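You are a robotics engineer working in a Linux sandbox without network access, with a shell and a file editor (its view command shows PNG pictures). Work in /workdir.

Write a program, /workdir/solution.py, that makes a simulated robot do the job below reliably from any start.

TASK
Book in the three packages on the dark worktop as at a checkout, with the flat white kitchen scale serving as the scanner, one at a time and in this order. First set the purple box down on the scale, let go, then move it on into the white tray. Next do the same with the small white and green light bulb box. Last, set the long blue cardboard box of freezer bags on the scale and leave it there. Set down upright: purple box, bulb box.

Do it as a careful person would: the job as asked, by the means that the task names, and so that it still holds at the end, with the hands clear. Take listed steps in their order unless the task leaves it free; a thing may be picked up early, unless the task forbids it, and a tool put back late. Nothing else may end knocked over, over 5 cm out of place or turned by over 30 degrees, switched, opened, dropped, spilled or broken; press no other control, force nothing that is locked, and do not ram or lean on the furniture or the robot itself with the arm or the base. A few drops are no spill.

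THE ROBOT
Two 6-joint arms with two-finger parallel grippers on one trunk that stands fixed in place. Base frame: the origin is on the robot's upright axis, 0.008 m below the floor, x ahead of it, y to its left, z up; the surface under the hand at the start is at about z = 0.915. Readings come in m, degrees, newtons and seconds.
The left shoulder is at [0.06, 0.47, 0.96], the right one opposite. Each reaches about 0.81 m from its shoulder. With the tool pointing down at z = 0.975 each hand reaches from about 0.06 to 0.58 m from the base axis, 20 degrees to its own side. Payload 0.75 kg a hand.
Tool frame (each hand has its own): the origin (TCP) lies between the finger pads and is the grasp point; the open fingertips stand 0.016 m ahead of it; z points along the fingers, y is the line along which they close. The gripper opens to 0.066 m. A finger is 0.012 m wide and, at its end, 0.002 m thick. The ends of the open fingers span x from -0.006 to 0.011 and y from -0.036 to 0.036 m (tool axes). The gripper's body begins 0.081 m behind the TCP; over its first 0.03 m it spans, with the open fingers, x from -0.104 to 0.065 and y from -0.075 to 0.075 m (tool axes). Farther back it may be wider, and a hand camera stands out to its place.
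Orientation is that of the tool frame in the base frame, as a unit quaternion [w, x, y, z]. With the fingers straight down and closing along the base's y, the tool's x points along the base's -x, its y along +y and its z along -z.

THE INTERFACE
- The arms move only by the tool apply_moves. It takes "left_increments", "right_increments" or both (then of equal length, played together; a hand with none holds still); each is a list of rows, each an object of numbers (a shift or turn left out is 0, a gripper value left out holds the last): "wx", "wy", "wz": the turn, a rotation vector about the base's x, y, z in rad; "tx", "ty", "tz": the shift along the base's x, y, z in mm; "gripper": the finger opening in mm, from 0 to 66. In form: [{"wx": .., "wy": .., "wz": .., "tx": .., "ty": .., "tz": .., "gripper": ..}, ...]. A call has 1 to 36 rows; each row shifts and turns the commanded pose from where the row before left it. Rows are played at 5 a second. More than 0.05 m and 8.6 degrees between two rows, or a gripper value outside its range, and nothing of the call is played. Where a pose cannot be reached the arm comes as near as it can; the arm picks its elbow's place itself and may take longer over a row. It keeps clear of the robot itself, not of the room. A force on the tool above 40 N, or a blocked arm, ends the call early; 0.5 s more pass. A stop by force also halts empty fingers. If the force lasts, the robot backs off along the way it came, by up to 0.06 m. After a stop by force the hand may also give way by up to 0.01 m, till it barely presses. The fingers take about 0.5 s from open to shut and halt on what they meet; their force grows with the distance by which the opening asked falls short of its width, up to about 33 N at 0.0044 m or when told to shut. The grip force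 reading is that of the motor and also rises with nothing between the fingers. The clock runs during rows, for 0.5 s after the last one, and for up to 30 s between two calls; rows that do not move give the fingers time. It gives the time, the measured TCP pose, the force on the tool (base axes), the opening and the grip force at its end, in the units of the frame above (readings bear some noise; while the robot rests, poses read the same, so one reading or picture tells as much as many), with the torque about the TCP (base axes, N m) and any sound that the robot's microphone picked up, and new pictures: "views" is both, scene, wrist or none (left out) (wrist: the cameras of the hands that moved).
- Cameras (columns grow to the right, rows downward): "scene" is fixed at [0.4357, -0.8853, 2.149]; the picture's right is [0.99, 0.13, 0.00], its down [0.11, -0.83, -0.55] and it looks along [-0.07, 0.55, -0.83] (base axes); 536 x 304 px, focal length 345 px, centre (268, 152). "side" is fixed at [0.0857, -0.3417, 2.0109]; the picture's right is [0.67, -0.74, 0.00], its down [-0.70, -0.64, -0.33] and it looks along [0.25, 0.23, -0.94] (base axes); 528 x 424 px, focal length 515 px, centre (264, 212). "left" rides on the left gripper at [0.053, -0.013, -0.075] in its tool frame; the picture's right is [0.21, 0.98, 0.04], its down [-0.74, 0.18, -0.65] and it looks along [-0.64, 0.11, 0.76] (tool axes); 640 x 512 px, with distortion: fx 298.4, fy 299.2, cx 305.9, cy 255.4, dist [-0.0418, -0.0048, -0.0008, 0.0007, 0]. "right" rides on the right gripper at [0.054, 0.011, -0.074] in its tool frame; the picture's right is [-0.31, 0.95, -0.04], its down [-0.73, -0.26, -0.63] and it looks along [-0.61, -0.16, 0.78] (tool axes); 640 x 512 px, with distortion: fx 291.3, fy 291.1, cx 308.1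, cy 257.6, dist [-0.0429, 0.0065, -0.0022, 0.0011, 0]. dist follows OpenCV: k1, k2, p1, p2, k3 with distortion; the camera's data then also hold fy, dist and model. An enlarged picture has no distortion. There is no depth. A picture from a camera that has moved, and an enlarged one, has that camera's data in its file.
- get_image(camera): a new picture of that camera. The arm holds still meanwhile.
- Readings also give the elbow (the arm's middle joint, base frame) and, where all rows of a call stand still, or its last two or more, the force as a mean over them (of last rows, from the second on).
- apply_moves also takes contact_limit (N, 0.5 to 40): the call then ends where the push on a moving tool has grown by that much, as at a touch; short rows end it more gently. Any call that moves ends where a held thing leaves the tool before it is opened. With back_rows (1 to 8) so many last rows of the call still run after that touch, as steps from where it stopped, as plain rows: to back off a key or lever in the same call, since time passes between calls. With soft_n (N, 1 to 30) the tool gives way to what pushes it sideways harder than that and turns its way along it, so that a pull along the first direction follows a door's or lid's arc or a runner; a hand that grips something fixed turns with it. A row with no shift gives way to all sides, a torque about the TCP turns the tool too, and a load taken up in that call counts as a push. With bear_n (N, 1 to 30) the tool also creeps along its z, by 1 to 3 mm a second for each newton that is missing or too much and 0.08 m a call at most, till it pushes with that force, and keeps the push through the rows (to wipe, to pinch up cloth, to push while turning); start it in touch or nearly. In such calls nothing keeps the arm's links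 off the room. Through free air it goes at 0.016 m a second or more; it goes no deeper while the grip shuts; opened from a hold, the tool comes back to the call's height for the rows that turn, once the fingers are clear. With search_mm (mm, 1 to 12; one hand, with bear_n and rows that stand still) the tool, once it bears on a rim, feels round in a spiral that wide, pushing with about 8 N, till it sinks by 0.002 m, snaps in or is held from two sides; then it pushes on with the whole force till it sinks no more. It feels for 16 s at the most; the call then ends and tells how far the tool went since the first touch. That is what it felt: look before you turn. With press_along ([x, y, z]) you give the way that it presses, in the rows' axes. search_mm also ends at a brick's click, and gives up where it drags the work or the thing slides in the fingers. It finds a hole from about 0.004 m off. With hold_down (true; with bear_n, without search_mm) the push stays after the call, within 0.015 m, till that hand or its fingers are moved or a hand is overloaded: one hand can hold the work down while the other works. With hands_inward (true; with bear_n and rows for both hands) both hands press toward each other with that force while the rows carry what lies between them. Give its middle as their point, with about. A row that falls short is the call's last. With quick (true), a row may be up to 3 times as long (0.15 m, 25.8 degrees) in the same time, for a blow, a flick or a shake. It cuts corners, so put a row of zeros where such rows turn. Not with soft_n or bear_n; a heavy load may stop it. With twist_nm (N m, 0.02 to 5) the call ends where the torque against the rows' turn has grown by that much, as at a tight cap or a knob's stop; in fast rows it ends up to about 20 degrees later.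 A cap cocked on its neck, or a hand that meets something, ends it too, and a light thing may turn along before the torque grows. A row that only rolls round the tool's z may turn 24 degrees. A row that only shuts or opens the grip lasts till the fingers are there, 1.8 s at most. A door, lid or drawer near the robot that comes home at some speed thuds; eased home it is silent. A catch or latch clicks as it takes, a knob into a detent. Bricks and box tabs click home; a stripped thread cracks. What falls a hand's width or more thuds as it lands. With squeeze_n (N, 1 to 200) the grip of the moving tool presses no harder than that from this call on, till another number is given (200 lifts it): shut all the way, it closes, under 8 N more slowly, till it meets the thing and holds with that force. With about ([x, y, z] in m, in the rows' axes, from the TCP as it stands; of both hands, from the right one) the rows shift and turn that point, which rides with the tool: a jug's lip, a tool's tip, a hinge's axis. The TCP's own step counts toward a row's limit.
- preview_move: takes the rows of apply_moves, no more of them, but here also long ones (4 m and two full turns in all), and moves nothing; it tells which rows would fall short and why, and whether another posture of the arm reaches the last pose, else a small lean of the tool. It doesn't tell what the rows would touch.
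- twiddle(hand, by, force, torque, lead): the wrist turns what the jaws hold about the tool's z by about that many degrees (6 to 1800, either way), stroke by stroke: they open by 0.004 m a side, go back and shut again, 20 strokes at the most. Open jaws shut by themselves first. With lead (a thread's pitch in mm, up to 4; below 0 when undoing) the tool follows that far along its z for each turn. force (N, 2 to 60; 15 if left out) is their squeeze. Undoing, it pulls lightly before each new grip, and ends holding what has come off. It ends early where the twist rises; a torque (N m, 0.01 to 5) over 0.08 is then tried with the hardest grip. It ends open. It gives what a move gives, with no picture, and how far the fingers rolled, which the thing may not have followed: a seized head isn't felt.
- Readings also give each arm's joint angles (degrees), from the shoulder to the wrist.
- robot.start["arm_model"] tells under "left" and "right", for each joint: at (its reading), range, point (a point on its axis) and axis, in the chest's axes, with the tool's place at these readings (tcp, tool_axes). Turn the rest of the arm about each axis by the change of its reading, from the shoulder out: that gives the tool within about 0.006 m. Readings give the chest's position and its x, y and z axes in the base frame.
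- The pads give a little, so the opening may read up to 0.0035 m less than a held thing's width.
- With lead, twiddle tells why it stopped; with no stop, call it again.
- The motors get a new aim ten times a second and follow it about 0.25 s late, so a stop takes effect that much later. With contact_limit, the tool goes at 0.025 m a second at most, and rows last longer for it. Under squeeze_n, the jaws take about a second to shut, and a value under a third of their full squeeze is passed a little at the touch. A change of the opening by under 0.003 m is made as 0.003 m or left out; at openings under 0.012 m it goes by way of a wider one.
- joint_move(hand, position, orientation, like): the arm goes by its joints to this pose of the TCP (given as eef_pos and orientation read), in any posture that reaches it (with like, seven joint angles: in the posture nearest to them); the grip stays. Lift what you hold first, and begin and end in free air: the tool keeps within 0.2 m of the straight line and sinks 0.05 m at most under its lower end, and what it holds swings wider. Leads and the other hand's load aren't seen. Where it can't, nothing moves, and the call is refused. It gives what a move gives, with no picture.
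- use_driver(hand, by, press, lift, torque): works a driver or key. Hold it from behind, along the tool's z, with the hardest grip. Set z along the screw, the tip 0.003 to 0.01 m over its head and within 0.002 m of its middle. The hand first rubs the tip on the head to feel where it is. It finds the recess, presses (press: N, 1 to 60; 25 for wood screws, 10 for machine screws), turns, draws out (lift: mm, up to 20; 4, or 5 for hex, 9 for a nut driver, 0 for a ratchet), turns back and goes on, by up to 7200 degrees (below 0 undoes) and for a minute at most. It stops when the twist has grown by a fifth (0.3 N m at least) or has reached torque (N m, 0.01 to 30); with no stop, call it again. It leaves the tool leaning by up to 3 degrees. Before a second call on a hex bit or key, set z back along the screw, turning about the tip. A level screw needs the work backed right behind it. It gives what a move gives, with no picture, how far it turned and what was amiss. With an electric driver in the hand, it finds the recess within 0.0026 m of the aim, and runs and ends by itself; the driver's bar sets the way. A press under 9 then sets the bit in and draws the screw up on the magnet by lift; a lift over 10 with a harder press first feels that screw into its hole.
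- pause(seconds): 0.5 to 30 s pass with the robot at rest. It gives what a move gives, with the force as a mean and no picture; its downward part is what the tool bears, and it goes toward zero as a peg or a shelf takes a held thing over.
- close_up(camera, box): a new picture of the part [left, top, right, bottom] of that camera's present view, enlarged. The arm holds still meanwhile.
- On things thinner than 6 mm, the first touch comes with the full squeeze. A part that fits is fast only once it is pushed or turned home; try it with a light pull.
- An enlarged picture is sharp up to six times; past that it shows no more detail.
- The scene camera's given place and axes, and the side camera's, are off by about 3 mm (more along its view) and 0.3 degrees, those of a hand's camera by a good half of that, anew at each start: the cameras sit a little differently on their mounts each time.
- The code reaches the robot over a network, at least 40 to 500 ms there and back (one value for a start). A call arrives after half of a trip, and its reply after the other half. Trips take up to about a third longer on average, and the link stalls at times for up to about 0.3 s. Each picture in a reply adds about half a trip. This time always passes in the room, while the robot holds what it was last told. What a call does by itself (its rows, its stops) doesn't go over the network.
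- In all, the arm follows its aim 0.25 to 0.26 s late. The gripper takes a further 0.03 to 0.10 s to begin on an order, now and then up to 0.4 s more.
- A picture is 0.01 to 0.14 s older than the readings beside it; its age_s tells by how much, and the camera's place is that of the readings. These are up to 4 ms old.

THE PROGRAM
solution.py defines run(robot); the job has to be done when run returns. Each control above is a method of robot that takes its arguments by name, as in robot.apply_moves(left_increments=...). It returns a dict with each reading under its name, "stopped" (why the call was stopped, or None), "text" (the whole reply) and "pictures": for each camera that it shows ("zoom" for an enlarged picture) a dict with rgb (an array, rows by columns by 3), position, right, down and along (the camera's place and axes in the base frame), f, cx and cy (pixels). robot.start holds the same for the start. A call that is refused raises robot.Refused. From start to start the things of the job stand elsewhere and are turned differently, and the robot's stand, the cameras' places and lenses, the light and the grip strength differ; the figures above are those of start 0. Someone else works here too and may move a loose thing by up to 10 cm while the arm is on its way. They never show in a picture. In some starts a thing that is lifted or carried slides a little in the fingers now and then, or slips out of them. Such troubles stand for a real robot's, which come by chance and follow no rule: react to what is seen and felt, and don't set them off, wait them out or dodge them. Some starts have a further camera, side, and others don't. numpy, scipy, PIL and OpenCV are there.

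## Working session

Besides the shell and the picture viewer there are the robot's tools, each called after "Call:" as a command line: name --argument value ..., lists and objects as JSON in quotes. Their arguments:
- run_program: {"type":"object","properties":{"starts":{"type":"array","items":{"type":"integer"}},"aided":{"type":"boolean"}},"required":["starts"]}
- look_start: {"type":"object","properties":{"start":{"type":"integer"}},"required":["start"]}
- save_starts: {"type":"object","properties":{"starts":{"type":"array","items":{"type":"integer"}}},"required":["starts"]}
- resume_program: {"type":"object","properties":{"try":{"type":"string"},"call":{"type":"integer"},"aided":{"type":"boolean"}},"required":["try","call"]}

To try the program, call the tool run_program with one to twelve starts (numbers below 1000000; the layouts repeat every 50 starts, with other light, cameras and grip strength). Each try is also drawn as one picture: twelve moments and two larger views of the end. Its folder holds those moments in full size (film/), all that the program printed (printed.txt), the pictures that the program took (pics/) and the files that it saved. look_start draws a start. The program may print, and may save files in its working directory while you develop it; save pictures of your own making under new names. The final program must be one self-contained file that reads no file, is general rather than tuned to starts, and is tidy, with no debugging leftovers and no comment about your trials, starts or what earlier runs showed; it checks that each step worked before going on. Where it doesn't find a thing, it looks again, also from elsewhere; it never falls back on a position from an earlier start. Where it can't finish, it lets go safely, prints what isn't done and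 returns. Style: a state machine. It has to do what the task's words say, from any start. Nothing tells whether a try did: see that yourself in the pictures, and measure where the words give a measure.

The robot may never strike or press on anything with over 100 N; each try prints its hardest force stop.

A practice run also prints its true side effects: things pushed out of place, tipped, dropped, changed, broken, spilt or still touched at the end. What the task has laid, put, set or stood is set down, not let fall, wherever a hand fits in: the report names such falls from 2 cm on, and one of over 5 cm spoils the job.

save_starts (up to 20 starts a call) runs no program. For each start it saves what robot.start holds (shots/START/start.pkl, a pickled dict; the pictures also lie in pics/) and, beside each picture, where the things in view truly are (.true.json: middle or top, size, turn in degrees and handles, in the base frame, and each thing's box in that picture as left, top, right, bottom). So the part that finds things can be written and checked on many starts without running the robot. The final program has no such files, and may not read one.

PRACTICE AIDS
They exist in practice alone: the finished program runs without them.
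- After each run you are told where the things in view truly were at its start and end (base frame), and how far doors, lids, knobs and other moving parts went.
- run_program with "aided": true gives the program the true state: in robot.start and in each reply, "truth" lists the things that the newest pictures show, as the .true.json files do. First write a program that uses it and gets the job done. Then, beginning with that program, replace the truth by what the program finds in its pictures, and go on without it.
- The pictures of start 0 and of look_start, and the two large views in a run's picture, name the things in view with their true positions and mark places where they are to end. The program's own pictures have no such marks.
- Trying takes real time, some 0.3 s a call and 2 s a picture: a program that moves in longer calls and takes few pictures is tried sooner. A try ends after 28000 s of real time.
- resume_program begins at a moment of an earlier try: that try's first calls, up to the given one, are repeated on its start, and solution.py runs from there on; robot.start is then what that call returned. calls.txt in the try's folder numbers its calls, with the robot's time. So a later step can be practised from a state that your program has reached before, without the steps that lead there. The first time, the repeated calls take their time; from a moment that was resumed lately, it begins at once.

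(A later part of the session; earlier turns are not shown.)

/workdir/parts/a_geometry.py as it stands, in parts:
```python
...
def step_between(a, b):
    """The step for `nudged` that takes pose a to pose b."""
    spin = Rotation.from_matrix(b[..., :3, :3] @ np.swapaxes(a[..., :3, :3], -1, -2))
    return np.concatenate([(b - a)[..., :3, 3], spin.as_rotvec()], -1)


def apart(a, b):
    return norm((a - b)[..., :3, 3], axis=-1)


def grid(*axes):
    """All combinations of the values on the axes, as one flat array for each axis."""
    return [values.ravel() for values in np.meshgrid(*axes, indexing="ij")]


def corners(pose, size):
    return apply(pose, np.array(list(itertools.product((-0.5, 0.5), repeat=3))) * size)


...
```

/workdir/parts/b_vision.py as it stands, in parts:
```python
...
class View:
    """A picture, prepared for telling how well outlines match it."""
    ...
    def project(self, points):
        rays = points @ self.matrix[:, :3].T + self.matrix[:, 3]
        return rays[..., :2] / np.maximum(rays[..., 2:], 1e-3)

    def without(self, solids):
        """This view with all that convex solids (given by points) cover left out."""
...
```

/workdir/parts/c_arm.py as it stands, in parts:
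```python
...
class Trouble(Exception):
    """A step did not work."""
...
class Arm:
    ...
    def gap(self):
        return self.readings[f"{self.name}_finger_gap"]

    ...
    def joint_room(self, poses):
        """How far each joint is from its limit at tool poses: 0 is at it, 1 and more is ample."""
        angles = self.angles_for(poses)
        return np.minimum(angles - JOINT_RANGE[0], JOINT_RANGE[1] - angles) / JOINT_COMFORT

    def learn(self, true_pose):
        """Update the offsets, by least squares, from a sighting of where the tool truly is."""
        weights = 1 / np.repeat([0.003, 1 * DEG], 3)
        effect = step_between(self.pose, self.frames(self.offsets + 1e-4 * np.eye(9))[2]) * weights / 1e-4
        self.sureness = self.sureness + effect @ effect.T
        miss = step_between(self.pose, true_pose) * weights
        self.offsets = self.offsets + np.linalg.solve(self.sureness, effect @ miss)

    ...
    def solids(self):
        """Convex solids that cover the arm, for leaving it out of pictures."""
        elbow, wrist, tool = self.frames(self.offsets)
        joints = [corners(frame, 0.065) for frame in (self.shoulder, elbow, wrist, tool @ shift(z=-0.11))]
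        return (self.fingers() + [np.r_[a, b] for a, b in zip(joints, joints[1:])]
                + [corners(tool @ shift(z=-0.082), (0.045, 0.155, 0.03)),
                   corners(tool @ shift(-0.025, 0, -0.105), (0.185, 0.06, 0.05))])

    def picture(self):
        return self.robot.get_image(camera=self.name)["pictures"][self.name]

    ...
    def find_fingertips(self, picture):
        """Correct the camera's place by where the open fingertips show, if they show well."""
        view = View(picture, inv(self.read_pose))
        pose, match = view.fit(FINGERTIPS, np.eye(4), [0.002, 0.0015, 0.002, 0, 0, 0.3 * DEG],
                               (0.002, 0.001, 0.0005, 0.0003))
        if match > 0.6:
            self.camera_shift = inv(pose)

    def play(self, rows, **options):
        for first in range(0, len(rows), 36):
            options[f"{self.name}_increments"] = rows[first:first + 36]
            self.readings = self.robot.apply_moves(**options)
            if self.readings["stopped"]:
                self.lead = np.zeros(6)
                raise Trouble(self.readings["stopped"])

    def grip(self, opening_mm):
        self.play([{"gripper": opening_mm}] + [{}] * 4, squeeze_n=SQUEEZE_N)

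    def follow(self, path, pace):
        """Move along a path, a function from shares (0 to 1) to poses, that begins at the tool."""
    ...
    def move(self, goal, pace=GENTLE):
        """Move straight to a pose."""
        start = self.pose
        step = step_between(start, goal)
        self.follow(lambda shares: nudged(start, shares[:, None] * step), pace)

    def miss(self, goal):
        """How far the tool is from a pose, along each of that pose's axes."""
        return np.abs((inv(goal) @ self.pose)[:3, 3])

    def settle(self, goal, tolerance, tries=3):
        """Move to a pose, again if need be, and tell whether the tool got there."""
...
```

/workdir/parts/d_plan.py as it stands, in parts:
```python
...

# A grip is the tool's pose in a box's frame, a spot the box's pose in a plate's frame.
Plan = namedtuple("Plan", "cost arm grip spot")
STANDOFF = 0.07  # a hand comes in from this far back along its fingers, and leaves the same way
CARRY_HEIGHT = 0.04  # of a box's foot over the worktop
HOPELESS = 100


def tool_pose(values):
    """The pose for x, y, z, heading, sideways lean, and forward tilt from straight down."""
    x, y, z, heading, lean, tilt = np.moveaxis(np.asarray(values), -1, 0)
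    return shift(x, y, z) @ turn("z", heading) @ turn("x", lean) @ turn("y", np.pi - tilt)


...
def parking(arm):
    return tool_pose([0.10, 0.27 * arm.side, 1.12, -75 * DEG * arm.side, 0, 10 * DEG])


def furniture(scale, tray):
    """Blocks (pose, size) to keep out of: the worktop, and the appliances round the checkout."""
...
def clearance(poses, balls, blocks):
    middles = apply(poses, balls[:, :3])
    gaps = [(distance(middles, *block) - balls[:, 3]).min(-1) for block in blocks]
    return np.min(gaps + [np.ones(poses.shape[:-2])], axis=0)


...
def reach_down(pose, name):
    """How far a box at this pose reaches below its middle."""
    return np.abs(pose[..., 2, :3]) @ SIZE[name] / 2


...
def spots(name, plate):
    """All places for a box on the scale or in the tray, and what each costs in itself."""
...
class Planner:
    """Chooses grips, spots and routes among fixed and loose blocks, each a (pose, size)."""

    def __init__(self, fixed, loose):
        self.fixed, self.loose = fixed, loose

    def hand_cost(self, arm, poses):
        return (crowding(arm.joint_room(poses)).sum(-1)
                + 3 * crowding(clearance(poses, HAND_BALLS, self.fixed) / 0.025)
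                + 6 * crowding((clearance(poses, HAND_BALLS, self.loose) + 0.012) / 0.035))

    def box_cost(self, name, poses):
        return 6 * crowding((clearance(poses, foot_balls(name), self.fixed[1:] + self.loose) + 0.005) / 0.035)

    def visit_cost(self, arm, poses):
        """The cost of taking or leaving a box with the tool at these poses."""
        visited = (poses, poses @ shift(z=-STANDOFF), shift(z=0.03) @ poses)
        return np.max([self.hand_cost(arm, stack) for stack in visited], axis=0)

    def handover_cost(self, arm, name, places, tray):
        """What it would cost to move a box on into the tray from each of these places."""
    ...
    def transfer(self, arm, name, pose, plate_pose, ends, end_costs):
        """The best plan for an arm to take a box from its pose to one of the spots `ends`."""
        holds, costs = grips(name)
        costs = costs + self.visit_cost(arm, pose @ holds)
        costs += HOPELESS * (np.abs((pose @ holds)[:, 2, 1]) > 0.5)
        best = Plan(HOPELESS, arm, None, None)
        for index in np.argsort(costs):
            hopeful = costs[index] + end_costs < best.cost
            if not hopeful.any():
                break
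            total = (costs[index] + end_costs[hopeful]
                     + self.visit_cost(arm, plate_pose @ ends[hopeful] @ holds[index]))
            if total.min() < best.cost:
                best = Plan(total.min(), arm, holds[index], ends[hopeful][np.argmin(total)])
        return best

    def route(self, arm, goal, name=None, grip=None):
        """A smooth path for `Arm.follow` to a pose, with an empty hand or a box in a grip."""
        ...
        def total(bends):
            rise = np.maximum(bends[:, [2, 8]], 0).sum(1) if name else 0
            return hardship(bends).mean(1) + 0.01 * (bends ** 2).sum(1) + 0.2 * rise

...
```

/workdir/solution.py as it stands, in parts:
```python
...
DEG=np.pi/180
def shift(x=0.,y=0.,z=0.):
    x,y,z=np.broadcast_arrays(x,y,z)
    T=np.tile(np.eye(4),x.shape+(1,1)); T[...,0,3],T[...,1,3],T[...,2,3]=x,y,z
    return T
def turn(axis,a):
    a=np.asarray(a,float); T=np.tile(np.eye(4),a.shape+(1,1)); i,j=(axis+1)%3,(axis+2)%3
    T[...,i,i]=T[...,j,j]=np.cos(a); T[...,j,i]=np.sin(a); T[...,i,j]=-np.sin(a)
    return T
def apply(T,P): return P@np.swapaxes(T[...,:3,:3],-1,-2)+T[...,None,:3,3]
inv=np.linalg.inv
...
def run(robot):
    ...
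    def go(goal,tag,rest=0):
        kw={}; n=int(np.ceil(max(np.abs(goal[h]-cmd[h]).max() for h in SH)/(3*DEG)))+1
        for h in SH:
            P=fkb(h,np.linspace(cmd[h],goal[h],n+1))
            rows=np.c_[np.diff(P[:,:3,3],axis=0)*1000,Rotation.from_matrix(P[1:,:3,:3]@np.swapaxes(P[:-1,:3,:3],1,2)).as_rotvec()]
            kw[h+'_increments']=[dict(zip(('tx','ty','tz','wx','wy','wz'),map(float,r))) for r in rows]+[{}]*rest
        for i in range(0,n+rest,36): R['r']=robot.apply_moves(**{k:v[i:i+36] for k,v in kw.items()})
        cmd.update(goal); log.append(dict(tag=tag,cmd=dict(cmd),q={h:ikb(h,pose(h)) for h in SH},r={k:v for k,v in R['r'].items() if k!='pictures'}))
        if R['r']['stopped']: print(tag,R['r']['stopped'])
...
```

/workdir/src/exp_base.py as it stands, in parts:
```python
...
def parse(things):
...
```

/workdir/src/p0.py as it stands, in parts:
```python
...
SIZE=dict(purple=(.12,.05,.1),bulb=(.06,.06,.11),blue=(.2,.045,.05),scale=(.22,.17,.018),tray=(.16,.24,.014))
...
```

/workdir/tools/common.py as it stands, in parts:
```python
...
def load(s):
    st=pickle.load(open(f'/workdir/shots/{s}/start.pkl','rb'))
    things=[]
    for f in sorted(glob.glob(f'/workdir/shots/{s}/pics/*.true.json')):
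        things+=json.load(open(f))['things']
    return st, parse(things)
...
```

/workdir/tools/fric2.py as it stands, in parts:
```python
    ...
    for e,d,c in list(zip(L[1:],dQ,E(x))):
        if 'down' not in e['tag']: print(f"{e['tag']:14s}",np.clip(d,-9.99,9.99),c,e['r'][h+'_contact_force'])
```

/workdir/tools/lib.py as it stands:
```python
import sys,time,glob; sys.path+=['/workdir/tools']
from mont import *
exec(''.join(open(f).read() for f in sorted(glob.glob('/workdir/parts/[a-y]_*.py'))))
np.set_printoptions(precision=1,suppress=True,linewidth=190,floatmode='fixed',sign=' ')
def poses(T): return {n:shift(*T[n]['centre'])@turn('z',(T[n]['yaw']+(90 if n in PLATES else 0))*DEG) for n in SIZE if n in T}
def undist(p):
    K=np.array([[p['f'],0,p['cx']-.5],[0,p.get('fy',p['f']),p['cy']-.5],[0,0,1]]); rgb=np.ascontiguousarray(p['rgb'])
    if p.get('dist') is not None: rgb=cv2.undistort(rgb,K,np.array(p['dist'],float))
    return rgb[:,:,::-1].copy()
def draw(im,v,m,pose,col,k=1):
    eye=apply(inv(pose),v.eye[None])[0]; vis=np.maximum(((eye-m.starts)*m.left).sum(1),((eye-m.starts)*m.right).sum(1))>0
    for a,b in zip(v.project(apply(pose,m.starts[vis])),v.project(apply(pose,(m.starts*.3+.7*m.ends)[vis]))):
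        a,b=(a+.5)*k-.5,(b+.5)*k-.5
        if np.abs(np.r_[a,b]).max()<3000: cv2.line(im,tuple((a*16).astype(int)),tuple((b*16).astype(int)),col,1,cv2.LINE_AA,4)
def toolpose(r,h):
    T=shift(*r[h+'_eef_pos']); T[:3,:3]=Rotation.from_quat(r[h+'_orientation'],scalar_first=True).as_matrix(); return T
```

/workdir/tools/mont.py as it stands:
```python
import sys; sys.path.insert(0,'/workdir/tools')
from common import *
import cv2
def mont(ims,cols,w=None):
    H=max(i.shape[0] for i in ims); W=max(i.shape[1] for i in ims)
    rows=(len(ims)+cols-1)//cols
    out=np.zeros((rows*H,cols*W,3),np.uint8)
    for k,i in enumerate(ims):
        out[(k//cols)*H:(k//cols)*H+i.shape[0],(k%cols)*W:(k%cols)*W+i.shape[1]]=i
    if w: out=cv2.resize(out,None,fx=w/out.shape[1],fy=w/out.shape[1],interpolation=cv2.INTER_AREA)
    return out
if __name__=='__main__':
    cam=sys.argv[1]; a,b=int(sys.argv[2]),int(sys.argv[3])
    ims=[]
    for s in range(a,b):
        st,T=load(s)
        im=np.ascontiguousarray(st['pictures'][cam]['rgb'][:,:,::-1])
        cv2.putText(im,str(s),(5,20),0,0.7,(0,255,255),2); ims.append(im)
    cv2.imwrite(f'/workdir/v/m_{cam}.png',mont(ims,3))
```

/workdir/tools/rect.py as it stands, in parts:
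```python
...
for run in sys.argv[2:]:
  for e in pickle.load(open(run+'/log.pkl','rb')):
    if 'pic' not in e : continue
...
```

View /workdir/shots/21/pics/000_side.png

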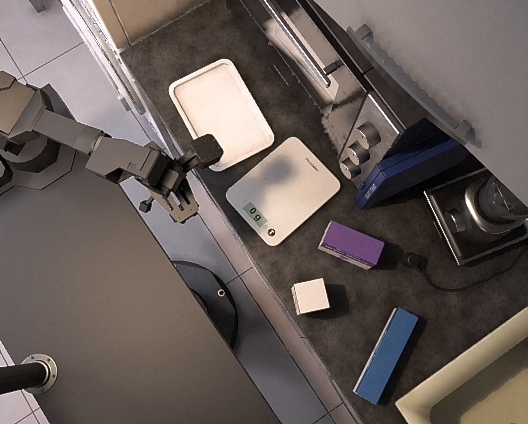

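```bash
cd /workdir && python - <<'E'
s=open('parts/d_plan.py').read()
s=s.replace('''# A grip is the tool's pose in a box's frame, a spot the box's pose in a plate's frame.
Plan = namedtuple("Plan", "cost arm grip spot")
''','''# A grip is the tool's pose in a box's frame, a spot the box's pose in a plate's frame.
# A lean tips the hand sideways about its fingertips, to reach a box that is far away.
Plan = namedtuple("Plan", "cost arm grip lean spot")
LEAN_ANGLES = np.array([0, -6, 6, -12, 12]) * DEG
LEANS = shift(z=0.012) @ turn("x", LEAN_ANGLES) @ shift(z=-0.012)
''')
s=s.replace('''    def visit_cost(self, arm, poses):''','''    def visit_cost(self, arm, poses, lean=np.eye(4)):''').replace("self.hand_cost(arm, stack) for","self.hand_cost(arm, stack @ lean) for")
s=s.replace('''        costs = costs + self.visit_cost(arm, pose @ holds)
        costs += HOPELESS * (np.abs((pose @ holds)[:, 2, 1]) > 0.5)
        best = Plan(HOPELESS, arm, None, None)
''','''        play = OPENING_MM / 1000 - SIZE[name][1]
        picks = np.array([self.visit_cost(arm, pose @ holds, lean) + (0.15 * angle / play) ** 2
                          for angle, lean in zip(LEAN_ANGLES, LEANS)])
        costs = costs + picks.min(0) + HOPELESS * (np.abs((pose @ holds)[:, 2, 1]) > 0.5)
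        best = Plan(HOPELESS, arm, None, None, None)
''').replace('''                best = Plan(total.min(), arm, holds[index], ends[hopeful][np.argmin(total)])''','''                best = Plan(total.min(), arm, holds[index], LEANS[np.argmin(picks[:, index])],
                            ends[hopeful][np.argmin(total)])''')
open('parts/d_plan.py','w').write(s)
E
cat > parts/e_layout.py <<'E'
# ---------------------------------------------------------------- where things are

SURE, FAIR = 0.55, 0.42  # matches that need no second look, and that will do after one
LYING = {"purple": [turn("x", np.pi / 2), turn("y", np.pi / 2)],
         "bulb": [turn("y", np.pi / 2)], "blue": [turn("x", np.pi / 2)]}


def like(pose, model, name):
    """Of the poses in which a thing looks the same, the one turned most like a model."""
    count = {"bulb": 4, "scale": 1}.get(name, 2)
    twins = pose @ turn("z", np.arange(count) * 2 * np.pi / count)
    return twins[np.argmin(norm(step_between(model, twins)[:, 3:], axis=1))]


class Layout:
    """The poses of the things as last seen, and the means to find them."""

    def __init__(self, robot, arms):
        self.robot, self.arms, self.poses = robot, arms, {}
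        pictures = robot.start["pictures"]
        self.cameras = {name: View(pictures[name]) for name in ("side", "scene") if name in pictures}

    def blocks(self, names, but=None):
        return [(self.poses[name], SIZE[name]) for name in names if name in self.poses and name != but]

    def seated(self, poses, name):
        """The poses, raised or lowered so that the thing rests on what is under it."""
        ground = np.full(poses.shape[:-2], WORKTOP)
        for plate in PLATES if name in BOXES else ():
            if plate in self.poses:
                place = np.abs((inv(self.poses[plate]) @ poses)[..., :2, 3])
                ground = np.where((place < SIZE[plate][:2] / 2).all(-1),
                                  self.poses[plate][2, 3] + BED[plate][0][2], ground)
        return shift(z=ground + reach_down(poses, name) - poses[..., 2, 3]) @ poses

    def candidates(self, name, attitude, area=WORK_AREA):
        """Poses that a thing may have within an area, resting on one of its faces."""
        span = 180 if attitude[2, 2] < 0.5 else 45 if name == "bulb" else 90
        x, y, heading = grid(np.arange(*area[:, 0], 0.012), np.arange(*area[:, 1], 0.012),
                             np.arange(-span, span, 9 if SIZE[name].max() > 0.15 else 15) * DEG)
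        poses = shift(x, y, WORKTOP) @ turn("z", heading) @ attitude
        if name == "tray" and "scale" in self.poses:
            poses = poses[np.abs(apart(poses, self.poses["scale"]) - 0.32) < 0.16]
        return self.seated(poses, name)

    def uncluttered(self, view, name, arms):
        """A view without the arms and the other boxes that may hide a thing."""
        eye = shift(*view.eye)
        depth = apart(self.poses[name], eye) if name in BOXES and name in self.poses else np.inf
        boxes = [corners(pose, size + 0.002) for pose, size in self.blocks(BOXES, but=name)
                 if apart(pose, eye) < depth]
        return view.without(boxes + [solid for arm in arms for solid in arm.solids()])

    def close_up(self, camera, points):
        """A fixed camera's enlarged view of the part of its picture that holds the points."""
        whole = self.cameras[camera]
        pixels, limit = whole.project(points), np.array(whole.free.shape[::-1])
        low = np.clip(pixels.min(0), 0, limit - 40)
        high = np.clip(pixels.max(0), low + 40, limit)
        reply = self.robot.close_up(camera=camera, box=np.r_[low, high].astype(int).tolist())
        return View(reply["pictures"]["zoom"])

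    def seek(self, view, name, spread):
        """The likeliest pose of a thing in a view, and its match."""
        fits = [view.search(name, self.candidates(name, np.eye(4)), spread)]
        if name in self.poses:
            fits.append(view.fit(FINE[name], self.seated(self.poses[name], name), spread))
        if max(match for _, match in fits) < SURE:
            fits += [view.search(name, self.candidates(name, attitude), spread)
                     for attitude in LYING.get(name, [])]
        return max(fits, key=lambda fit: self.belief(name, *fit))

    def belief(self, name, pose, match):
        """A match, weighed by how likely the thing is to be at that pose at all."""
        if name in self.poses:
            last = self.poses[name]
            if apart(pose, last) < 0.02 and norm(step_between(last, like(pose, last, name))[3:]) < 0.2:
                return match + 0.1
        return match - 0.08 * (pose[2, 2] < 0.5)

    def note(self, name, pose):
        self.poses[name] = like(pose, self.poses.get(name, np.eye(4)), name)

    def survey(self, names):
        """Find things with the fixed cameras, and return those that did not show."""
        missing, spread = list(names), [0.008, 0.008, 0, 0, 0, 6 * DEG]
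        area = corners(shift(*WORK_AREA.mean(0), WORKTOP + 0.05), np.r_[np.ptp(WORK_AREA, axis=0), 0.1])
        for camera in self.cameras:
            wide = self.close_up(camera, area) if missing else None
            for name in list(missing):
                pose, match = self.seek(self.uncluttered(wide, name, self.arms), name, spread)
                if self.belief(name, pose, match) < SURE:
                    near = self.close_up(camera, corners(pose, SIZE[name] + 0.1))
                    pose, match = self.uncluttered(near, name, self.arms).fit(FINE[name], pose, spread)
                if self.belief(name, pose, match) >= FAIR:
                    self.note(name, pose)
                    missing.remove(name)
        return missing

    def scan(self, arm, names):
        """Find things with a hand's camera, and return those that did not show."""
        view, missing = arm.view(), []
        for name in names:
            pose, match = self.seek(self.uncluttered(view, name, []), name, np.repeat([0.01, 4 * DEG], 3))
            if self.belief(name, pose, match) >= FAIR:
                self.note(name, pose)
            else:
                missing.append(name)
        return missing

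    def rests_on(self, name, plate):
        """Whether a box stands on the scale's pan or within the tray."""
        middle, half = BED[plate]
        pose = inv(self.poses[plate] @ shift(*middle)) @ self.poses[name]
        upright = name == "blue" or pose[2, 2] > np.cos(10 * DEG)
        if plate == "scale":
            return upright and (np.abs(pose[:2, 3]) < half - 0.02).all()
        return upright and (np.abs(corners(pose, SIZE[name])[:, :2]) < half + 0.008).all()


E
cat > parts/f_job.py <<'E'
# ---------------------------------------------------------------- the state machine

ATTEMPTS = 7  # at one step
LOOKOUTS = [(0.27, 0.30, 1.16, 0), (0.25, 0.45, 1.16, 20), (0.27, 0.15, 1.16, -40)]  # x, y, z, heading


class Checkout:
    """Each state is a method that does its part, checks it and returns the next state.

    survey -> (search) -> decide -> (inspect) -> approach -> grasp -> carry -> set_down
    -> release -> survey, and so on till `decide` finds nothing left to do. A state that
    meets Trouble leads to recover, and from there back to survey.
    """

    def __init__(self, robot):
        self.robot = robot
        self.right, self.left = self.arms = [Arm(robot, "right"), Arm(robot, "left")]
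        self.layout = Layout(robot, self.arms)
        self.poses = self.layout.poses
        self.furniture = None
        self.steps = list(STEPS)
        self.attempts = Counter()
        self.missing, self.inspected = [], set()
        self.box = self.plate = self.plan = self.arm = None
        self.held = None  # the grip on the box while it is in the hand
        self.complaint = None

    def run(self):
        state = self.survey
        while state:
            try:
                state = state()
            except (Trouble, self.robot.Refused) as trouble:
                self.complaint = f"{state.__name__}: {trouble}"
                print(self.complaint)
                self.attempts["troubles"] += 1
                state = self.recover if self.attempts["troubles"] < 4 * ATTEMPTS else self.give_up

    # ---- helpers

    def planner(self, arm=None, but=None):
        """A planner that keeps clear of the room, the other hand and all boxes but one."""
        fixed = self.furniture
        if fixed is None:
            ahead = max(0.45, apply(arm.pose, HAND_BALLS[:, :3])[:, 0].max() + 0.05)
            fixed = [(shift(z=WORKTOP - 0.36), (3, 3, 1)), (shift(ahead + 0.5), (1, 3, 4))]
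        hands = [(other.pose @ shift(-0.025, 0, -0.1), (0.19, 0.15, 0.24))
                 for other in self.arms if arm and other is not arm]
        return Planner(fixed + hands, self.layout.blocks(BOXES, but), self.layout.blocks(PLATES))

    def travel(self, arm, goal):
        arm.follow(self.planner(arm).route(arm, goal), BRISK)
        if not arm.settle(goal, 0.015):
            raise Trouble(f"the {arm.name} hand did not get where it should")

    def park(self):
        for arm in self.arms:
            if apart(arm.pose, parking(arm)) > 0.03:
                self.travel(arm, parking(arm))

    def entry(self, back):
        """The tool's pose on its way onto the box, this far before the grip."""
        return self.poses[self.box] @ self.plan.grip @ shift(z=-back) @ self.plan.lean

    def sight(self, name, view, spread):
        """A thing's pose as the working hand's view shows it near its last one, or None."""
        view = self.layout.uncluttered(view, name, [])
        fits = [view.fit(FINE[name], self.poses[name], np.repeat([spread, 3 * DEG], 3), slacks)
                for slacks in [(0.008, 0.004, 0.002, 0.001, 0.0005), (0.003, 0.002, 0.001, 0.0005)]]
        pose, match = max(fits, key=lambda fit: fit[1])
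        return pose if match >= FAIR else None

    def take_bearings(self, name, view):
        """Sight a thing, and learn the arm's offsets from it unless it has been moved."""
        pose = self.sight(name, view, 0.01)
        if pose is None:
            return False
        from_tool = inv(self.arm.pose) @ pose
        step = step_between(pose, self.poses[name])
        if norm(step[:3]) < 0.035 and norm(step[3:]) < 10 * DEG:
            self.arm.learn(self.poses[name] @ inv(from_tool))
        if name in BOXES:
            self.poses[name] = self.arm.pose @ from_tool
        return True

    def check_grip(self):
        if not -0.006 < self.arm.gap - SIZE[self.box][1] < 0.004:
            raise Trouble(f"the {self.box} box is not in the fingers")

    def aloft(self, pose):
        """The tool's pose that holds the box over this pose, at carrying height."""
        foot = pose[2, 3] - reach_down(pose, self.box)
        return shift(z=WORKTOP + CARRY_HEIGHT - foot) @ pose @ self.held

    def lower(self, goal):
        """Bring the tool down over a pose in small steps, till what is below bears the box."""
        arm, lag = self.arm, 0.0
        while arm.pose[2, 3] > goal[2, 3] - 0.03:
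            height = arm.pose[2, 3]
            stride = 0.004 if height < goal[2, 3] + 0.02 else 0.008
            arm.move(shift(z=height - stride - goal[2, 3]) @ goal)
            sunk = height - arm.pose[2, 3]
            lag = max(0.0, lag + 0.7 * stride - sunk)
            if lag > 0.006:
                arm.move(shift(z=0.0005) @ arm.pose)
                return
        raise Trouble(f"nothing bears the {self.box} box")

    def let_go(self):
        self.arm.grip(OPENING_MM)
        if self.arm.gap < OPENING_MM / 1000 - 0.003:
            raise Trouble("the fingers did not open")
        self.held = None

    def withdraw(self):
        """Draw the open hand back along its fingers, as far as the arm's joints allow."""
        start = self.arm.pose
        for back in (0.01, 0.025, 0.045, STANDOFF):
            if self.arm.joint_room(start @ shift(z=-back)).min() > -0.2:
                self.arm.move(start @ shift(z=-back))

    # ---- states

    def survey(self):
        """With the hands out of the way, see where everything is."""
        self.park()
        self.missing = self.layout.survey(PLATES + ("purple", "blue", "bulb"))
        return self.search if self.missing else self.decide

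    def search(self):
        """Look for what did not show from other places, with the hands' cameras too."""
        for (x, y, z, heading), arm in itertools.product(LOOKOUTS, self.arms):
            if self.missing:
                self.travel(arm, tool_pose([x, y * arm.side, z, heading * DEG * arm.side, 0, 0]))
                self.missing = self.layout.scan(arm, self.layout.survey(self.missing))
                self.park()
        if len(self.poses) < len(SIZE):
            self.complaint = "could not find: " + ", ".join(self.missing)
            return self.give_up
        return self.decide

    def decide(self):
        """Tick off the step that is seen to be done, and plan the next."""
        if self.furniture is None:
            self.furniture = furniture(self.poses["scale"], self.poses["tray"])
        if self.steps and self.layout.rests_on(*self.steps[0]):
            print("done: {} box, {}".format(*self.steps.pop(0)))
        if not self.steps:
            self.steps = [step for step in dict(STEPS).items() if not self.layout.rests_on(*step)]
            if not self.steps:
                return None
        self.box, self.plate = name, plate = self.steps[0]
        self.attempts[name, plate] += 1
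        if self.attempts[name, plate] > ATTEMPTS:
            return self.give_up
        planner = self.planner(but=name)
        ends, costs = spots(name, plate)
        places = self.poses[plate] @ ends
        costs += planner.box_cost(name, places)
        if (name, "tray") in self.steps[1:]:
            costs += np.minimum(planner.handover_cost(self.left, name, places, self.poses["tray"]), 20)
        self.plan = min((planner.transfer(arm, name, self.poses[name], self.poses[plate], ends, costs)
                         for arm in self.arms), key=lambda plan: plan.cost)
        if self.plan.grip is None:
            raise Trouble(f"no hand can take the {name} box to the {plate}")
        self.arm = self.plan.arm
        return self.approach if self.arm in self.inspected else self.inspect

    def inspect(self):
        """Hold the open hand over the white scale or tray, to calibrate its camera and arm."""
        arm = self.arm
        self.inspected.add(arm)
        toward = (self.poses[self.plate] - arm.shoulder)[:2, 3]
        back, tilt = grid(np.arange(0.06, 0.25, 0.02), np.arange(0, 31, 5) * DEG)
        stands = (shift(*self.poses[self.plate][:3, 3]) @ turn("z", np.arctan2(toward[1], toward[0]))
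                  @ shift(-back, 0, 0.16) @ turn("y", np.pi - tilt))
        aside = np.arctan2(back, 0.145) - tilt - 27 * DEG
        self.travel(arm, stands[np.argmin(self.planner(arm).hand_cost(arm, stands) + 20 * aside ** 2 + back)])
        picture = arm.picture()
        arm.find_fingertips(picture)
        self.take_bearings(self.plate, arm.view(picture))
        return self.approach

    def approach(self):
        """Bring the hand before the box, and make sure that the box is still there."""
        self.travel(self.arm, self.entry(STANDOFF))
        if not self.take_bearings(self.box, self.arm.view()):
            raise Trouble(f"the {self.box} box is not where it was")
        return self.grasp

    def grasp(self):
        """Line the fingertips up by sight, slide them over the box and shut them."""
        arm, size = self.arm, SIZE[self.box]
        backs = np.arange(0, STANDOFF, 0.001)
        tips = FINGER_BALLS[:1] * [1, 0, 1, 1]
        mouth = backs[clearance(self.plan.grip @ shift(z=-backs), tips, [(np.eye(4), size)]) < 0.007][-1]
        tolerance = np.array([0.004, min(0.003, (OPENING_MM / 1000 - size[1]) / 6), 0.003])
        arm.move(self.entry(mouth + 0.008))
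        for _ in range(4):
            arm.settle(self.entry(mouth), tolerance, tries=5)
            pose = self.sight(self.box, arm.view(), 0.004)
            if pose is None:
                raise Trouble(f"the {self.box} box is not where it was")
            self.poses[self.box] = pose
            if (arm.miss(self.entry(mouth)) < 1.3 * tolerance).all():
                break
        else:
            raise Trouble(f"the hand does not line up with the {self.box} box")
        for back in (mouth - 0.004, mouth - 0.012, mouth / 3, 0):
            arm.move(self.entry(back))
        if not arm.settle(self.entry(0), 0.004, tries=2):
            raise Trouble(f"the fingers do not go over the {self.box} box")
        arm.grip(0)
        self.check_grip()
        self.held = self.plan.grip
        return self.carry

    def carry(self):
        """Lift the box a little and take it over its spot."""
        arm = self.arm
        arm.settle(self.aloft(arm.pose @ inv(self.held)), 0.004)
        self.check_grip()
        goal = self.aloft(self.poses[self.plate] @ self.plan.spot)
        arm.follow(self.planner(arm, but=self.box).route(arm, goal, self.box, self.held), STEADY)
        self.check_grip()
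        return self.set_down

    def set_down(self):
        self.lower(self.poses[self.plate] @ self.plan.spot @ self.held)
        self.check_grip()
        self.poses[self.box] = self.poses[self.plate] @ self.plan.spot
        return self.release

    def release(self):
        self.let_go()
        self.withdraw()
        return self.survey

    def recover(self):
        """Set down what the hand still holds, open it and back off."""
        if self.arm:
            if self.held is not None and self.arm.gap > 0.02:
                self.lower(self.layout.seated(self.arm.pose @ inv(self.held), self.box) @ self.held)
            self.let_go()
            if self.arm.pose[2, 3] < WORKTOP + 0.17:
                self.withdraw()
        return self.survey

    def give_up(self):
        """Let go safely, clear the hands away and say what is left."""
        for action in (self.recover, self.park):
            try:
                action()
            except (Trouble, self.robot.Refused) as trouble:
                print(trouble)
        left = "; ".join(f"{name} box to the {plate}" for name, plate in self.steps)
        print(f"Not done: {left or 'the last check'} ({self.complaint})")


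def run(robot):
    Checkout(robot).run()
E
python - <<'E'
s=open('/workdir/parts/d_plan.py').read()
s=s.replace('''    """Chooses grips, spots and routes among fixed and loose blocks, each a (pose, size)."""

    def __init__(self, fixed, loose):
        self.fixed, self.loose = fixed, loose
''','''    """Chooses grips, spots and routes among blocks, each a (pose, size).

    The first of the fixed blocks is the worktop. A box may touch that and the plates only.
    """

    def __init__(self, fixed, loose, plates):
        self.fixed, self.loose, self.plates = fixed, loose, plates
''').replace("HAND_BALLS, self.fixed) / 0.025)","HAND_BALLS, self.fixed + self.plates) / 0.022)")
open('/workdir/parts/d_plan.py','w').write(s)
E
cat > parts/z_dev.py <<'E'


# ---- DEV ONLY
import pickle, time, traceback
LOG = []
def dbg(*a):
    LOG.append(dict(note=' '.join(str(x) for x in a)))
np.set_printoptions(precision=1, suppress=True, linewidth=190, floatmode='fixed', sign=' ')
class Tap:
    def __init__(s, robot):
        s._r = robot; s.Refused = robot.Refused; s.start = dict(robot.start)
        if DEV.get('noside'): s.start['pictures'] = {k: v for k, v in s.start['pictures'].items() if k != 'side'}
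        LOG.append(dict(call='start', kw={}, r=s.start))
    def __getattr__(s, n):
        def f(**kw):
            r = getattr(s._r, n)(**kw); LOG.append(dict(call=n, kw=kw, r=r)); return r
        return f
def wrap(cls, name, after=None, before=None):
    old = getattr(cls, name)
    def new(self, *a, **k):
        if before: before(self, *a, **k)
        out = old(self, *a, **k)
        if after: after(self, out, *a, **k)
        return out
    new.__name__ = name; setattr(cls, name, new)
def snap(s, tag):
    LOG.append(dict(state=tag, box=s.box, plate=s.plate, hand=s.arm and s.arm.name, pose=s.arm and s.arm.pose, poses=dict(s.poses), held=s.held, offsets=s.arm and s.arm.offsets, shift=s.arm and s.arm.camera_shift,
                    plan=s.plan and s.plan._replace(arm=None)._asdict(), t=time.process_time()))
for n in 'survey search decide inspect approach grasp lift carry set_down release recover give_up'.split():
    if hasattr(Checkout, n):
        def before(s, n=n):
            snap(s, n)
            if DEV.get('extra') and n in ('lift', 'carry', 'set_down', 'release'): s.arm.picture(); s.layout.close_up('scene', corners(s.arm.pose, .25))
        wrap(Checkout, n, before=before)
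NAMES = {id(v): k for k, v in FINE.items()}
wrap(View, 'fit', lambda s, out, o, p, *a, **k: LOG.append(dict(fit=NAMES.get(id(o), 'tips'), guess=p, pose=out[0], match=out[1], matrix=s.matrix, eye=s.eye)))
def run(robot):
    c = Checkout(Tap(robot))
    try: c.run(); snap(c, 'end')
    except Exception: print(traceback.format_exc()[-900:])
    pickle.dump(LOG, open('log.pkl', 'wb'))
E
cat > build.sh <<'E'
#!/bin/bash
# usage: build.sh            -> final ; build.sh "dict(extra=1)" -> dev
cd /workdir; cat parts/[a-y]_*.py > solution.py
if [ -n "$1" ]; then echo "DEV = $1" >> solution.py; cat parts/z_dev.py >> solution.py; fi
python -c "import solution"
E
chmod +x build.sh; ./build.sh "dict(extra=1)"
```

```text
(no output)
```

Call:
run_program --starts '[1]' --aided true

```text
start 1: the program ran to its end; ended at 254 s after 184 calls; force stops 0; side effects: none; picture: runs/008_start1/film.png
truly, at the start (base frame, m): household box middle [0.349, -0.198, 0.954], turned -5.0 degrees; kitchen scale pan top [0.421, -0.008, 0.922], turned -96.0 degrees; fruit tray top [0.387, 0.229, 0.91], turned -89.0 degrees; bulb box middle [0.315, -0.31, 0.959], turned -20.0 degrees; household box middle [0.371, -0.447, 0.929], turned 23.0 degrees; kitchen scale tare button middle [0.312, -0.051, 0.923], slid to -0.0 (shut 0.0, open 0.002); kitchen scale middle [0.403, -0.006, 0.913], turned -96.0 degrees; mini oven function dial middle [0.53, -0.065, 1.121], turned to 0.0 degrees (shut 0.0, open 140.0); fruit tray middle [0.387, 0.229, 0.911], turned -89.0 degrees; mini oven timer dial middle [0.53, -0.065, 1.025], turned to 0.0 degrees (shut 0.0, open 240.0); mini oven temperature dial middle [0.53, -0.065, 1.216], turned to 0.0 degrees (shut 0.0, open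 240.0); mini oven door middle [0.555, 0.213, 1.116], turned to 0.0 degrees (shut 0.0, open 86.0); blender plug middle [0.58, -0.257, 0.928], turned -4.0 degrees; blender speed dial middle [0.644, -0.279, 1.004], turned to 0.0 degrees (shut 0.0, open 120.0); drill bit case middle [0.693, -0.15, 1.035], turned -92.0 degrees; drill bit case lid middle [0.692, -0.128, 1.035], turned to 0.0 degrees (shut 0.0, open 100.0)
truly, at the end (base frame, m): household box middle [0.383, 0.278, 0.96], turned 0.0 degrees; kitchen scale pan top [0.421, -0.008, 0.922], turned -96.0 degrees; fruit tray top [0.389, 0.228, 0.91], turned -90.0 degrees; bulb box middle [0.386, 0.178, 0.965], turned 10.0 degrees; household box middle [0.419, -0.015, 0.947], turned 64.0 degrees; kitchen scale tare button middle [0.312, -0.051, 0.923], slid to -0.0 (shut 0.0, open 0.002); fruit tray middle [0.389, 0.228, 0.911], turned -90.0 degrees; kitchen scale middle [0.403, -0.006, 0.913], turned -96.0 degrees
truly, parts that move: kitchen scale tare button slides from 0 (shut) to 2 (open) mm: -0 at the start, -0 to -0 on the way, -0 at the end; mini oven function dial turns from 0 (shut) to 140 (open) degrees: 0 at the start, 0 to 0 on the way, 0 at the end; mini oven timer dial turns from 0 (shut) to 240 (open) degrees: 0 at the start, 0 to 0 on the way, 0 at the end; mini oven temperature dial turns from 0 (shut) to 240 (open) degrees: 0 at the start, 0 to 0 on the way, 0 at the end; mini oven door turns from 0 (shut) to 86 (open) degrees: 0 at the start, 0 to 0 on the way, 0 at the end; blender speed dial turns from 0 (shut) to 120 (open) degrees: 0 at the start, 0 to 0 on the way, 0 at the end; drill bit case lid turns from 0 (shut) to 100 (open) degrees: 0 at the start, 0 to 0 on the way, 0 at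 the end; worktop drawer slides from 0 (shut) to 400 (open) mm: 0 at the start, 0 to 0 on the way, 0 at the end
done: purple box, scale
done: purple box, tray
done: bulb box, scale
done: bulb box, tray
done: blue box, scale
```

View /workdir/runs/008_start1/film.png

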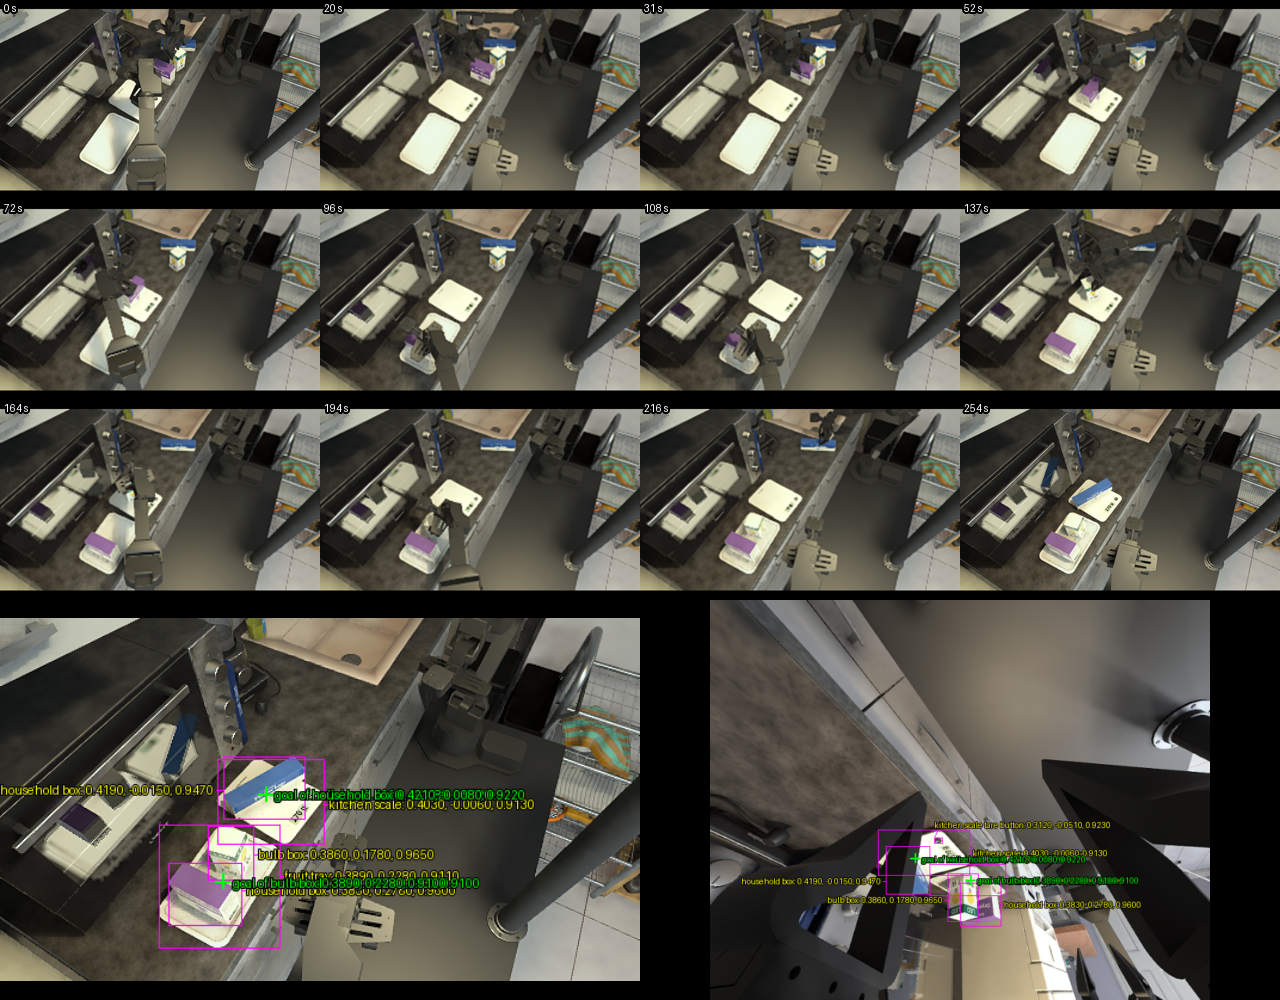

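```bash
cd /workdir && cat > tools/an.py <<'E'
exec(open('/workdir/tools/lib.py').read())
def truthpose(t,n): return poses({n:t})[n]
def walk(run):
    T={}
    for e in pickle.load(open(run+'/log.pkl','rb')):
        if 'call' in e: e['fresh']=parse(e['r'].get('truth') or []); T.update(e['fresh'])
        yield e,T
if __name__=='__main__':
  run=sys.argv[1]; only=sys.argv[2].split(',') if sys.argv[2:] else None; boxes=sys.argv[3].split(',') if sys.argv[3:] else None; i=-1; st=None; last={}
  for e,T in walk(run):
    if 'state' in e: st=e
    i+='call' in e
    show=st and (not only or st['state'] in only or only==['all']) and (not boxes or st['box'] in boxes or f"{st['box']}>{st['plate']}" in boxes)
    if 'call' in e and e['call'] in('apply_moves','start'):
        h=[k for k in e['kw'] if 'incr' in k]; r=e['r']
        if h and show:
            h=h[0][:-11]; rows=e['kw'][h+'_increments']
            print(f'   {i} {h[0]} n{len(rows)} cmd',np.sum([[x.get(k,0) for k in('tx','ty','tz')] for x in rows],0),'got',(np.array(r[h+'_eef_pos'])-last[h+'_eef_pos'])*1000,'F',np.round(r[h+'_contact_force']).astype(int),r[h+'_finger_gap'],r['stopped'] or '',*[f'{k}:{v}' for k,v in r.items() if 'reach' in k or 'sound' in k])
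        last=r
    if not show: continue
    if 'state' in e: print(e['state'],e['box'],e['plate'],e['hand'],*([e['offsets']*np.repeat([1/DEG,1000],[6,3]),e['shift'][:3,3]*1000] if e['state']=='grasp' else []))
    if 'fit' in e:
        n=e['fit']; d=''
        if n in T: P=truthpose(T[n],n); d=step_between(P,like(e['pose'],P,n))*np.repeat([1000,1/DEG],3)
        print(f"      fit {n} {e['match']:.2f}",d)
    if 'call' in e and e['call'] in('get_image','close_up'):
        t=e['fresh'].get(st['box']); print('  ',i,e['call'],e['kw']['camera'],t and (t['centre'],t['yaw'],t.get('tilt')))
E
python tools/an.py runs/008_start1 inspect,approach,grasp,carry,set_down,release 'purple>tray,bulb>scale'
```

```text
inspect purple tray left
   40 l n9 cmd [224.1   3.1 -53.2] got [219.7   8.1 -54.5] F [-11   7  -9] 0.066 
   41 get_image left ([0.409, -0.008, 0.972], -96.0, 0)
      fit tips 0.65 
      fit tray 0.82 [-3.1  2.4 -2.4 -1.8  0.7  1.7]
      fit tray 0.82 [-3.1  2.4 -2.4 -1.8  0.7  1.7]
approach purple tray left
   42 l n13 cmd [  97.1 -242.2  -14.6] got [  97.3 -240.2  -17.3] F [-20  16 -10] 0.066 
   43 get_image left ([0.409, -0.008, 0.972], -96.0, 0)
      fit purple 0.76 [-7.4 -4.9  5.6 -0.3  1.5 -0.1]
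      fit purple 0.76 [-7.4 -4.9  5.6 -0.3  1.5 -0.1]
grasp purple tray left [-1.0  0.2 -0.6  1.7  0.3  1.0 -0.9 -1.4  3.4] [ 0.6  0.4  1.7]
   44 l n3 cmd [ -4.9 -13.6  -2.1] got [ -2.8 -13.1  -2.8] F [-20  18 -11] 0.066 
   45 l n2 cmd [ -0.5  -2.1 -10.4] got [-0.7 -3.6 -8.8] F [-11  10  -2] 0.066 
   46 get_image left ([0.409, -0.008, 0.972], -96.0, 0)
      fit purple 0.77 [-3.6 -2.3  4.7 -0.2  1.0  0.0]
      fit purple 0.78 [-3.6 -2.4  4.7 -0.2  1.0  0.0]
   47 l n2 cmd [-2.0  0.5 21.7] got [ 1.2 -2.9  1.5] F [ 15 -15   5] 0.066 
   48 l n3 cmd [  1.2  -4.1 -31.5] got [-0.5 -1.4 -9.6] F [ 0  1  4] 0.066 
   49 l n4 cmd [ -2.4 -11.2 -17.4] got [ -3.1 -11.8 -16.5] F [ 5 -4  8] 0.066 
   50 l n4 cmd [  1.4  -9.4 -10.1] got [  1.6  -6.8 -14.1] F [-12  13  -2] 0.066 
   51 l n5 cmd [ 0  0  0] got [-0.1 -0.9 -1.3] F [-15  16  -1] 0.0486 
carry purple tray left
   52 get_image left ([0.41, -0.008, 0.972], -96.0, 0)
   53 close_up scene ([0.41, -0.008, 0.972], -96.0, 0)
   54 l n5 cmd [-0.4  1.2 21.9] got [-1.5  1.3 19.2] F [-21  21 -10] 0.0486 
   55 l n35 cmd [-33.7 289.2   9.4] got [-33.7 282.2   8.1] F [ 12 -11   1] 0.0486 
set_down purple tray left
   56 get_image left ([0.38, 0.278, 1.002], 0.0, 3)
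   57 close_up scene ([0.38, 0.278, 1.002], 0.0, 3)
   58 l n3 cmd [ 1.8  0.3 -7.7] got [ 1.8  2.0 -7.9] F [ 11 -12   2] 0.0486 
   59 l n3 cmd [  1.4  -0.1 -17.3] got [-0.5  1.5 -7.2] F [ 1 -2  3] 0.0486 
   60 l n3 cmd [ 0.0 -1.0 -7.9] got [-0.2 -0.3 -6.7] F [ 0 -2  7] 0.0486 
   61 l n3 cmd [-0.8 -2.3 -8.0] got [ 0.6 -1.4 -8.1] F [ 0  0  7] 0.0486 
   62 l n2 cmd [ 0.6  2.5 -3.9] got [-0.8  1.0 -4.1] F [ 0 -2  6] 0.0486 
   63 l n2 cmd [ 0.2 -0.6 -4.0] got [ 0.1  0.2 -2.8] F [ 0 -2  7] 0.0486 
   64 l n2 cmd [ 0.3 -0.3 -4.0] got [ 0.2 -0.2 -3.8] F [ 0  0  7] 0.0486 
   65 l n2 cmd [ 0.1  0.0 -4.0] got [ 1.6 -0.6 -2.0] F [ 3 -4 13] 0.0486 
   66 l n2 cmd [-1.8  0.1 -3.9] got [ 0.8 -0.2 -0.1] F [ 4 -1 13] 0.0486 
   67 l n2 cmd [-3.1  2.6 -4.6] got [-0.1  0.3  0.0] F [ 7 -4 14] 0.0486 
   68 l n2 cmd [ 1.5 -1.2  5.8] got [-0.8  0.2 -0.2] F [ 3 -4  9] 0.0486 
release purple tray left
   69 get_image left ([0.382, 0.278, 0.96], 0.0, 0)
   70 close_up scene ([0.382, 0.278, 0.96], 0.0, 0)
   71 l n5 cmd [ 0  0  0] got [-2.8  0.0 -2.8] F [ 0 -1  4] 0.0657 
   72 l n3 cmd [-5.2 -2.5 17.5] got [-6.5  1.0  0.3] F [  3   0 -10] 0.0657 
   73 l n5 cmd [-6.2 -1.2 21.1] got [-6.1 -1.1 20.7] F [  3   0 -10] 0.0657 
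   74 l n4 cmd [-9.9 -0.5 17.6] got [-9.5 -1.5 20.2] F [  1   2 -11] 0.0657 
   75 l n5 cmd [-12.7   0.5  19.0] got [-12.5  -0.3  19.5] F [  2   0 -10] 0.0657 
approach bulb scale right
   78 r n9 cmd [211.0 -65.5 -71.7] got [206.2 -71.3 -73.4] F [-9 -2 -5] 0.0657 
   79 get_image right ([0.315, -0.31, 0.959], -20.0, 0)
      fit bulb 0.79 [-2.1  0.2  2.6  0.1 -0.3 -0.2]
      fit bulb 0.79 [-2.1  0.3  2.6  0.1 -0.3 -0.2]
grasp bulb scale right [ 0.2  0.2 -0.3 -0.4  1.4 -1.2  0.2 -0.2  3.3] [ 1.2  0.5 -1.9]
   80 r n4 cmd [ -0.4   7.2 -19.2] got [  2.1   8.1 -14.0] F [ 1 -1  7] 0.0657 
   81 r n3 cmd [ 1.5  3.1 -7.3] got [ 1.7  2.4 -7.7] F [ 1 -1  8] 0.0657 
   82 get_image right ([0.315, -0.31, 0.959], -20.0, 0)
      fit bulb 0.80 [-2.0  0.8  4.0  0.1 -0.1  0.2]
      fit bulb 0.80 [-2.0  0.8  4.0  0.1 -0.1  0.2]
   83 r n2 cmd [ 1.0  1.5 -3.1] got [ 0.4  0.9 -3.2] F [ 1 -1  8] 0.0657 
   84 r n3 cmd [ 1.5  3.5 -7.3] got [ 1.9  4.2 -7.1] F [ 0 -2  7] 0.0657 
   85 r n4 cmd [  1.9   5.7 -17.4] got [  1.8   6.3 -16.4] F [ 0 -1  6] 0.0657 
   86 r n4 cmd [  2.1   5.1 -15.1] got [  2.2   5.1 -16.3] F [-1 -1  5] 0.0657 
   87 r n5 cmd [ 0  0  0] got [ 0.1  0.5  0.0] F [ 3  0  7] 0.0582 
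carry bulb scale right
   88 get_image right ([0.316, -0.309, 0.959], -20.0, 0)
   89 close_up scene ([0.316, -0.309, 0.959], -20.0, 0)
   90 r n7 cmd [ 0.5 -0.1 52.4] got [ 0.5 -0.1 40.3] F [ 2  1 -9] 0.0582 
   91 r n23 cmd [103.3 305.0 -12.3] got [103.9 303.0 -10.8] F [-15 -19  -8] 0.0582 
set_down bulb scale right
   92 get_image right ([0.422, -0.01, 0.986], -36.0, 2)
   93 close_up scene ([0.422, -0.01, 0.986], -36.0, 2)
   94 r n3 cmd [-1.6 -3.5 14.4] got [-1.0  0.8 -4.6] F [ 17  23   5] 0.0582 
   95 r n2 cmd [-1.6  0.5 -4.1] got [-0.3 -0.5 -3.6] F [ 17  21   6] 0.0582 
   96 r n2 cmd [  0.9   1.7 -26.6] got [-0.1 -0.4 -1.4] F [ 11  12  16] 0.0582 
   97 r n2 cmd [ 1.2 -0.6 -4.0] got [ 0.5  0.2 -0.2] F [-2 -1  8] 0.0582 
   98 r n2 cmd [-0.8  0.3 -4.0] got [ 0.3  0.8  0.1] F [-6 -7  6] 0.0582 
   99 r n2 cmd [ 0.5  0.7  4.2] got [ 0.0  0.0  0.0] F [-13 -16  -2] 0.0582 
release bulb scale right
   100 get_image right ([0.422, -0.008, 0.977], -36.0, 0)
   101 close_up scene ([0.422, -0.008, 0.977], -36.0, 0)
   102 r n5 cmd [ 0  0  0] got [ 0.3 -0.3  0.1] F [ 2  2  1] 0.066 
   103 r n3 cmd [-3.4 -5.1 32.4] got [-2.0 -2.1  4.2] F [ 12  14   1] 0.066 
   104 r n4 cmd [-3.7 -6.3 18.5] got [-4.6 -6.2 15.8] F [ 1  0 -8] 0.066 
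   105 r n5 cmd [-4.1 -6.1 21.1] got [-2.5 -5.3 23.3] F [ 3  5 -4] 0.066 
   106 r n5 cmd [-7.2 -8.7 20.8] got [-7.9 -7.2 19.7] F [ 0  0 -8] 0.066 
```

```bash
cd /workdir && python - <<'E'
s=open('parts/f_job.py').read()
s=s.replace('''            stride = 0.004 if height < goal[2, 3] + 0.02 else 0.008
            arm.move(shift(z=height - stride - goal[2, 3]) @ goal)
''','''            if height > goal[2, 3] + 0.016 and lag < 0.002:
                stride, above = 0.007, shift(z=height - goal[2, 3]) @ goal
            else:
                stride, above = 0.004, arm.pose
            arm.move(shift(z=-stride) @ above)
''')
open('parts/f_job.py','w').write(s)
E
./build.sh "dict(extra=1)"
```

```text
(no output)
```

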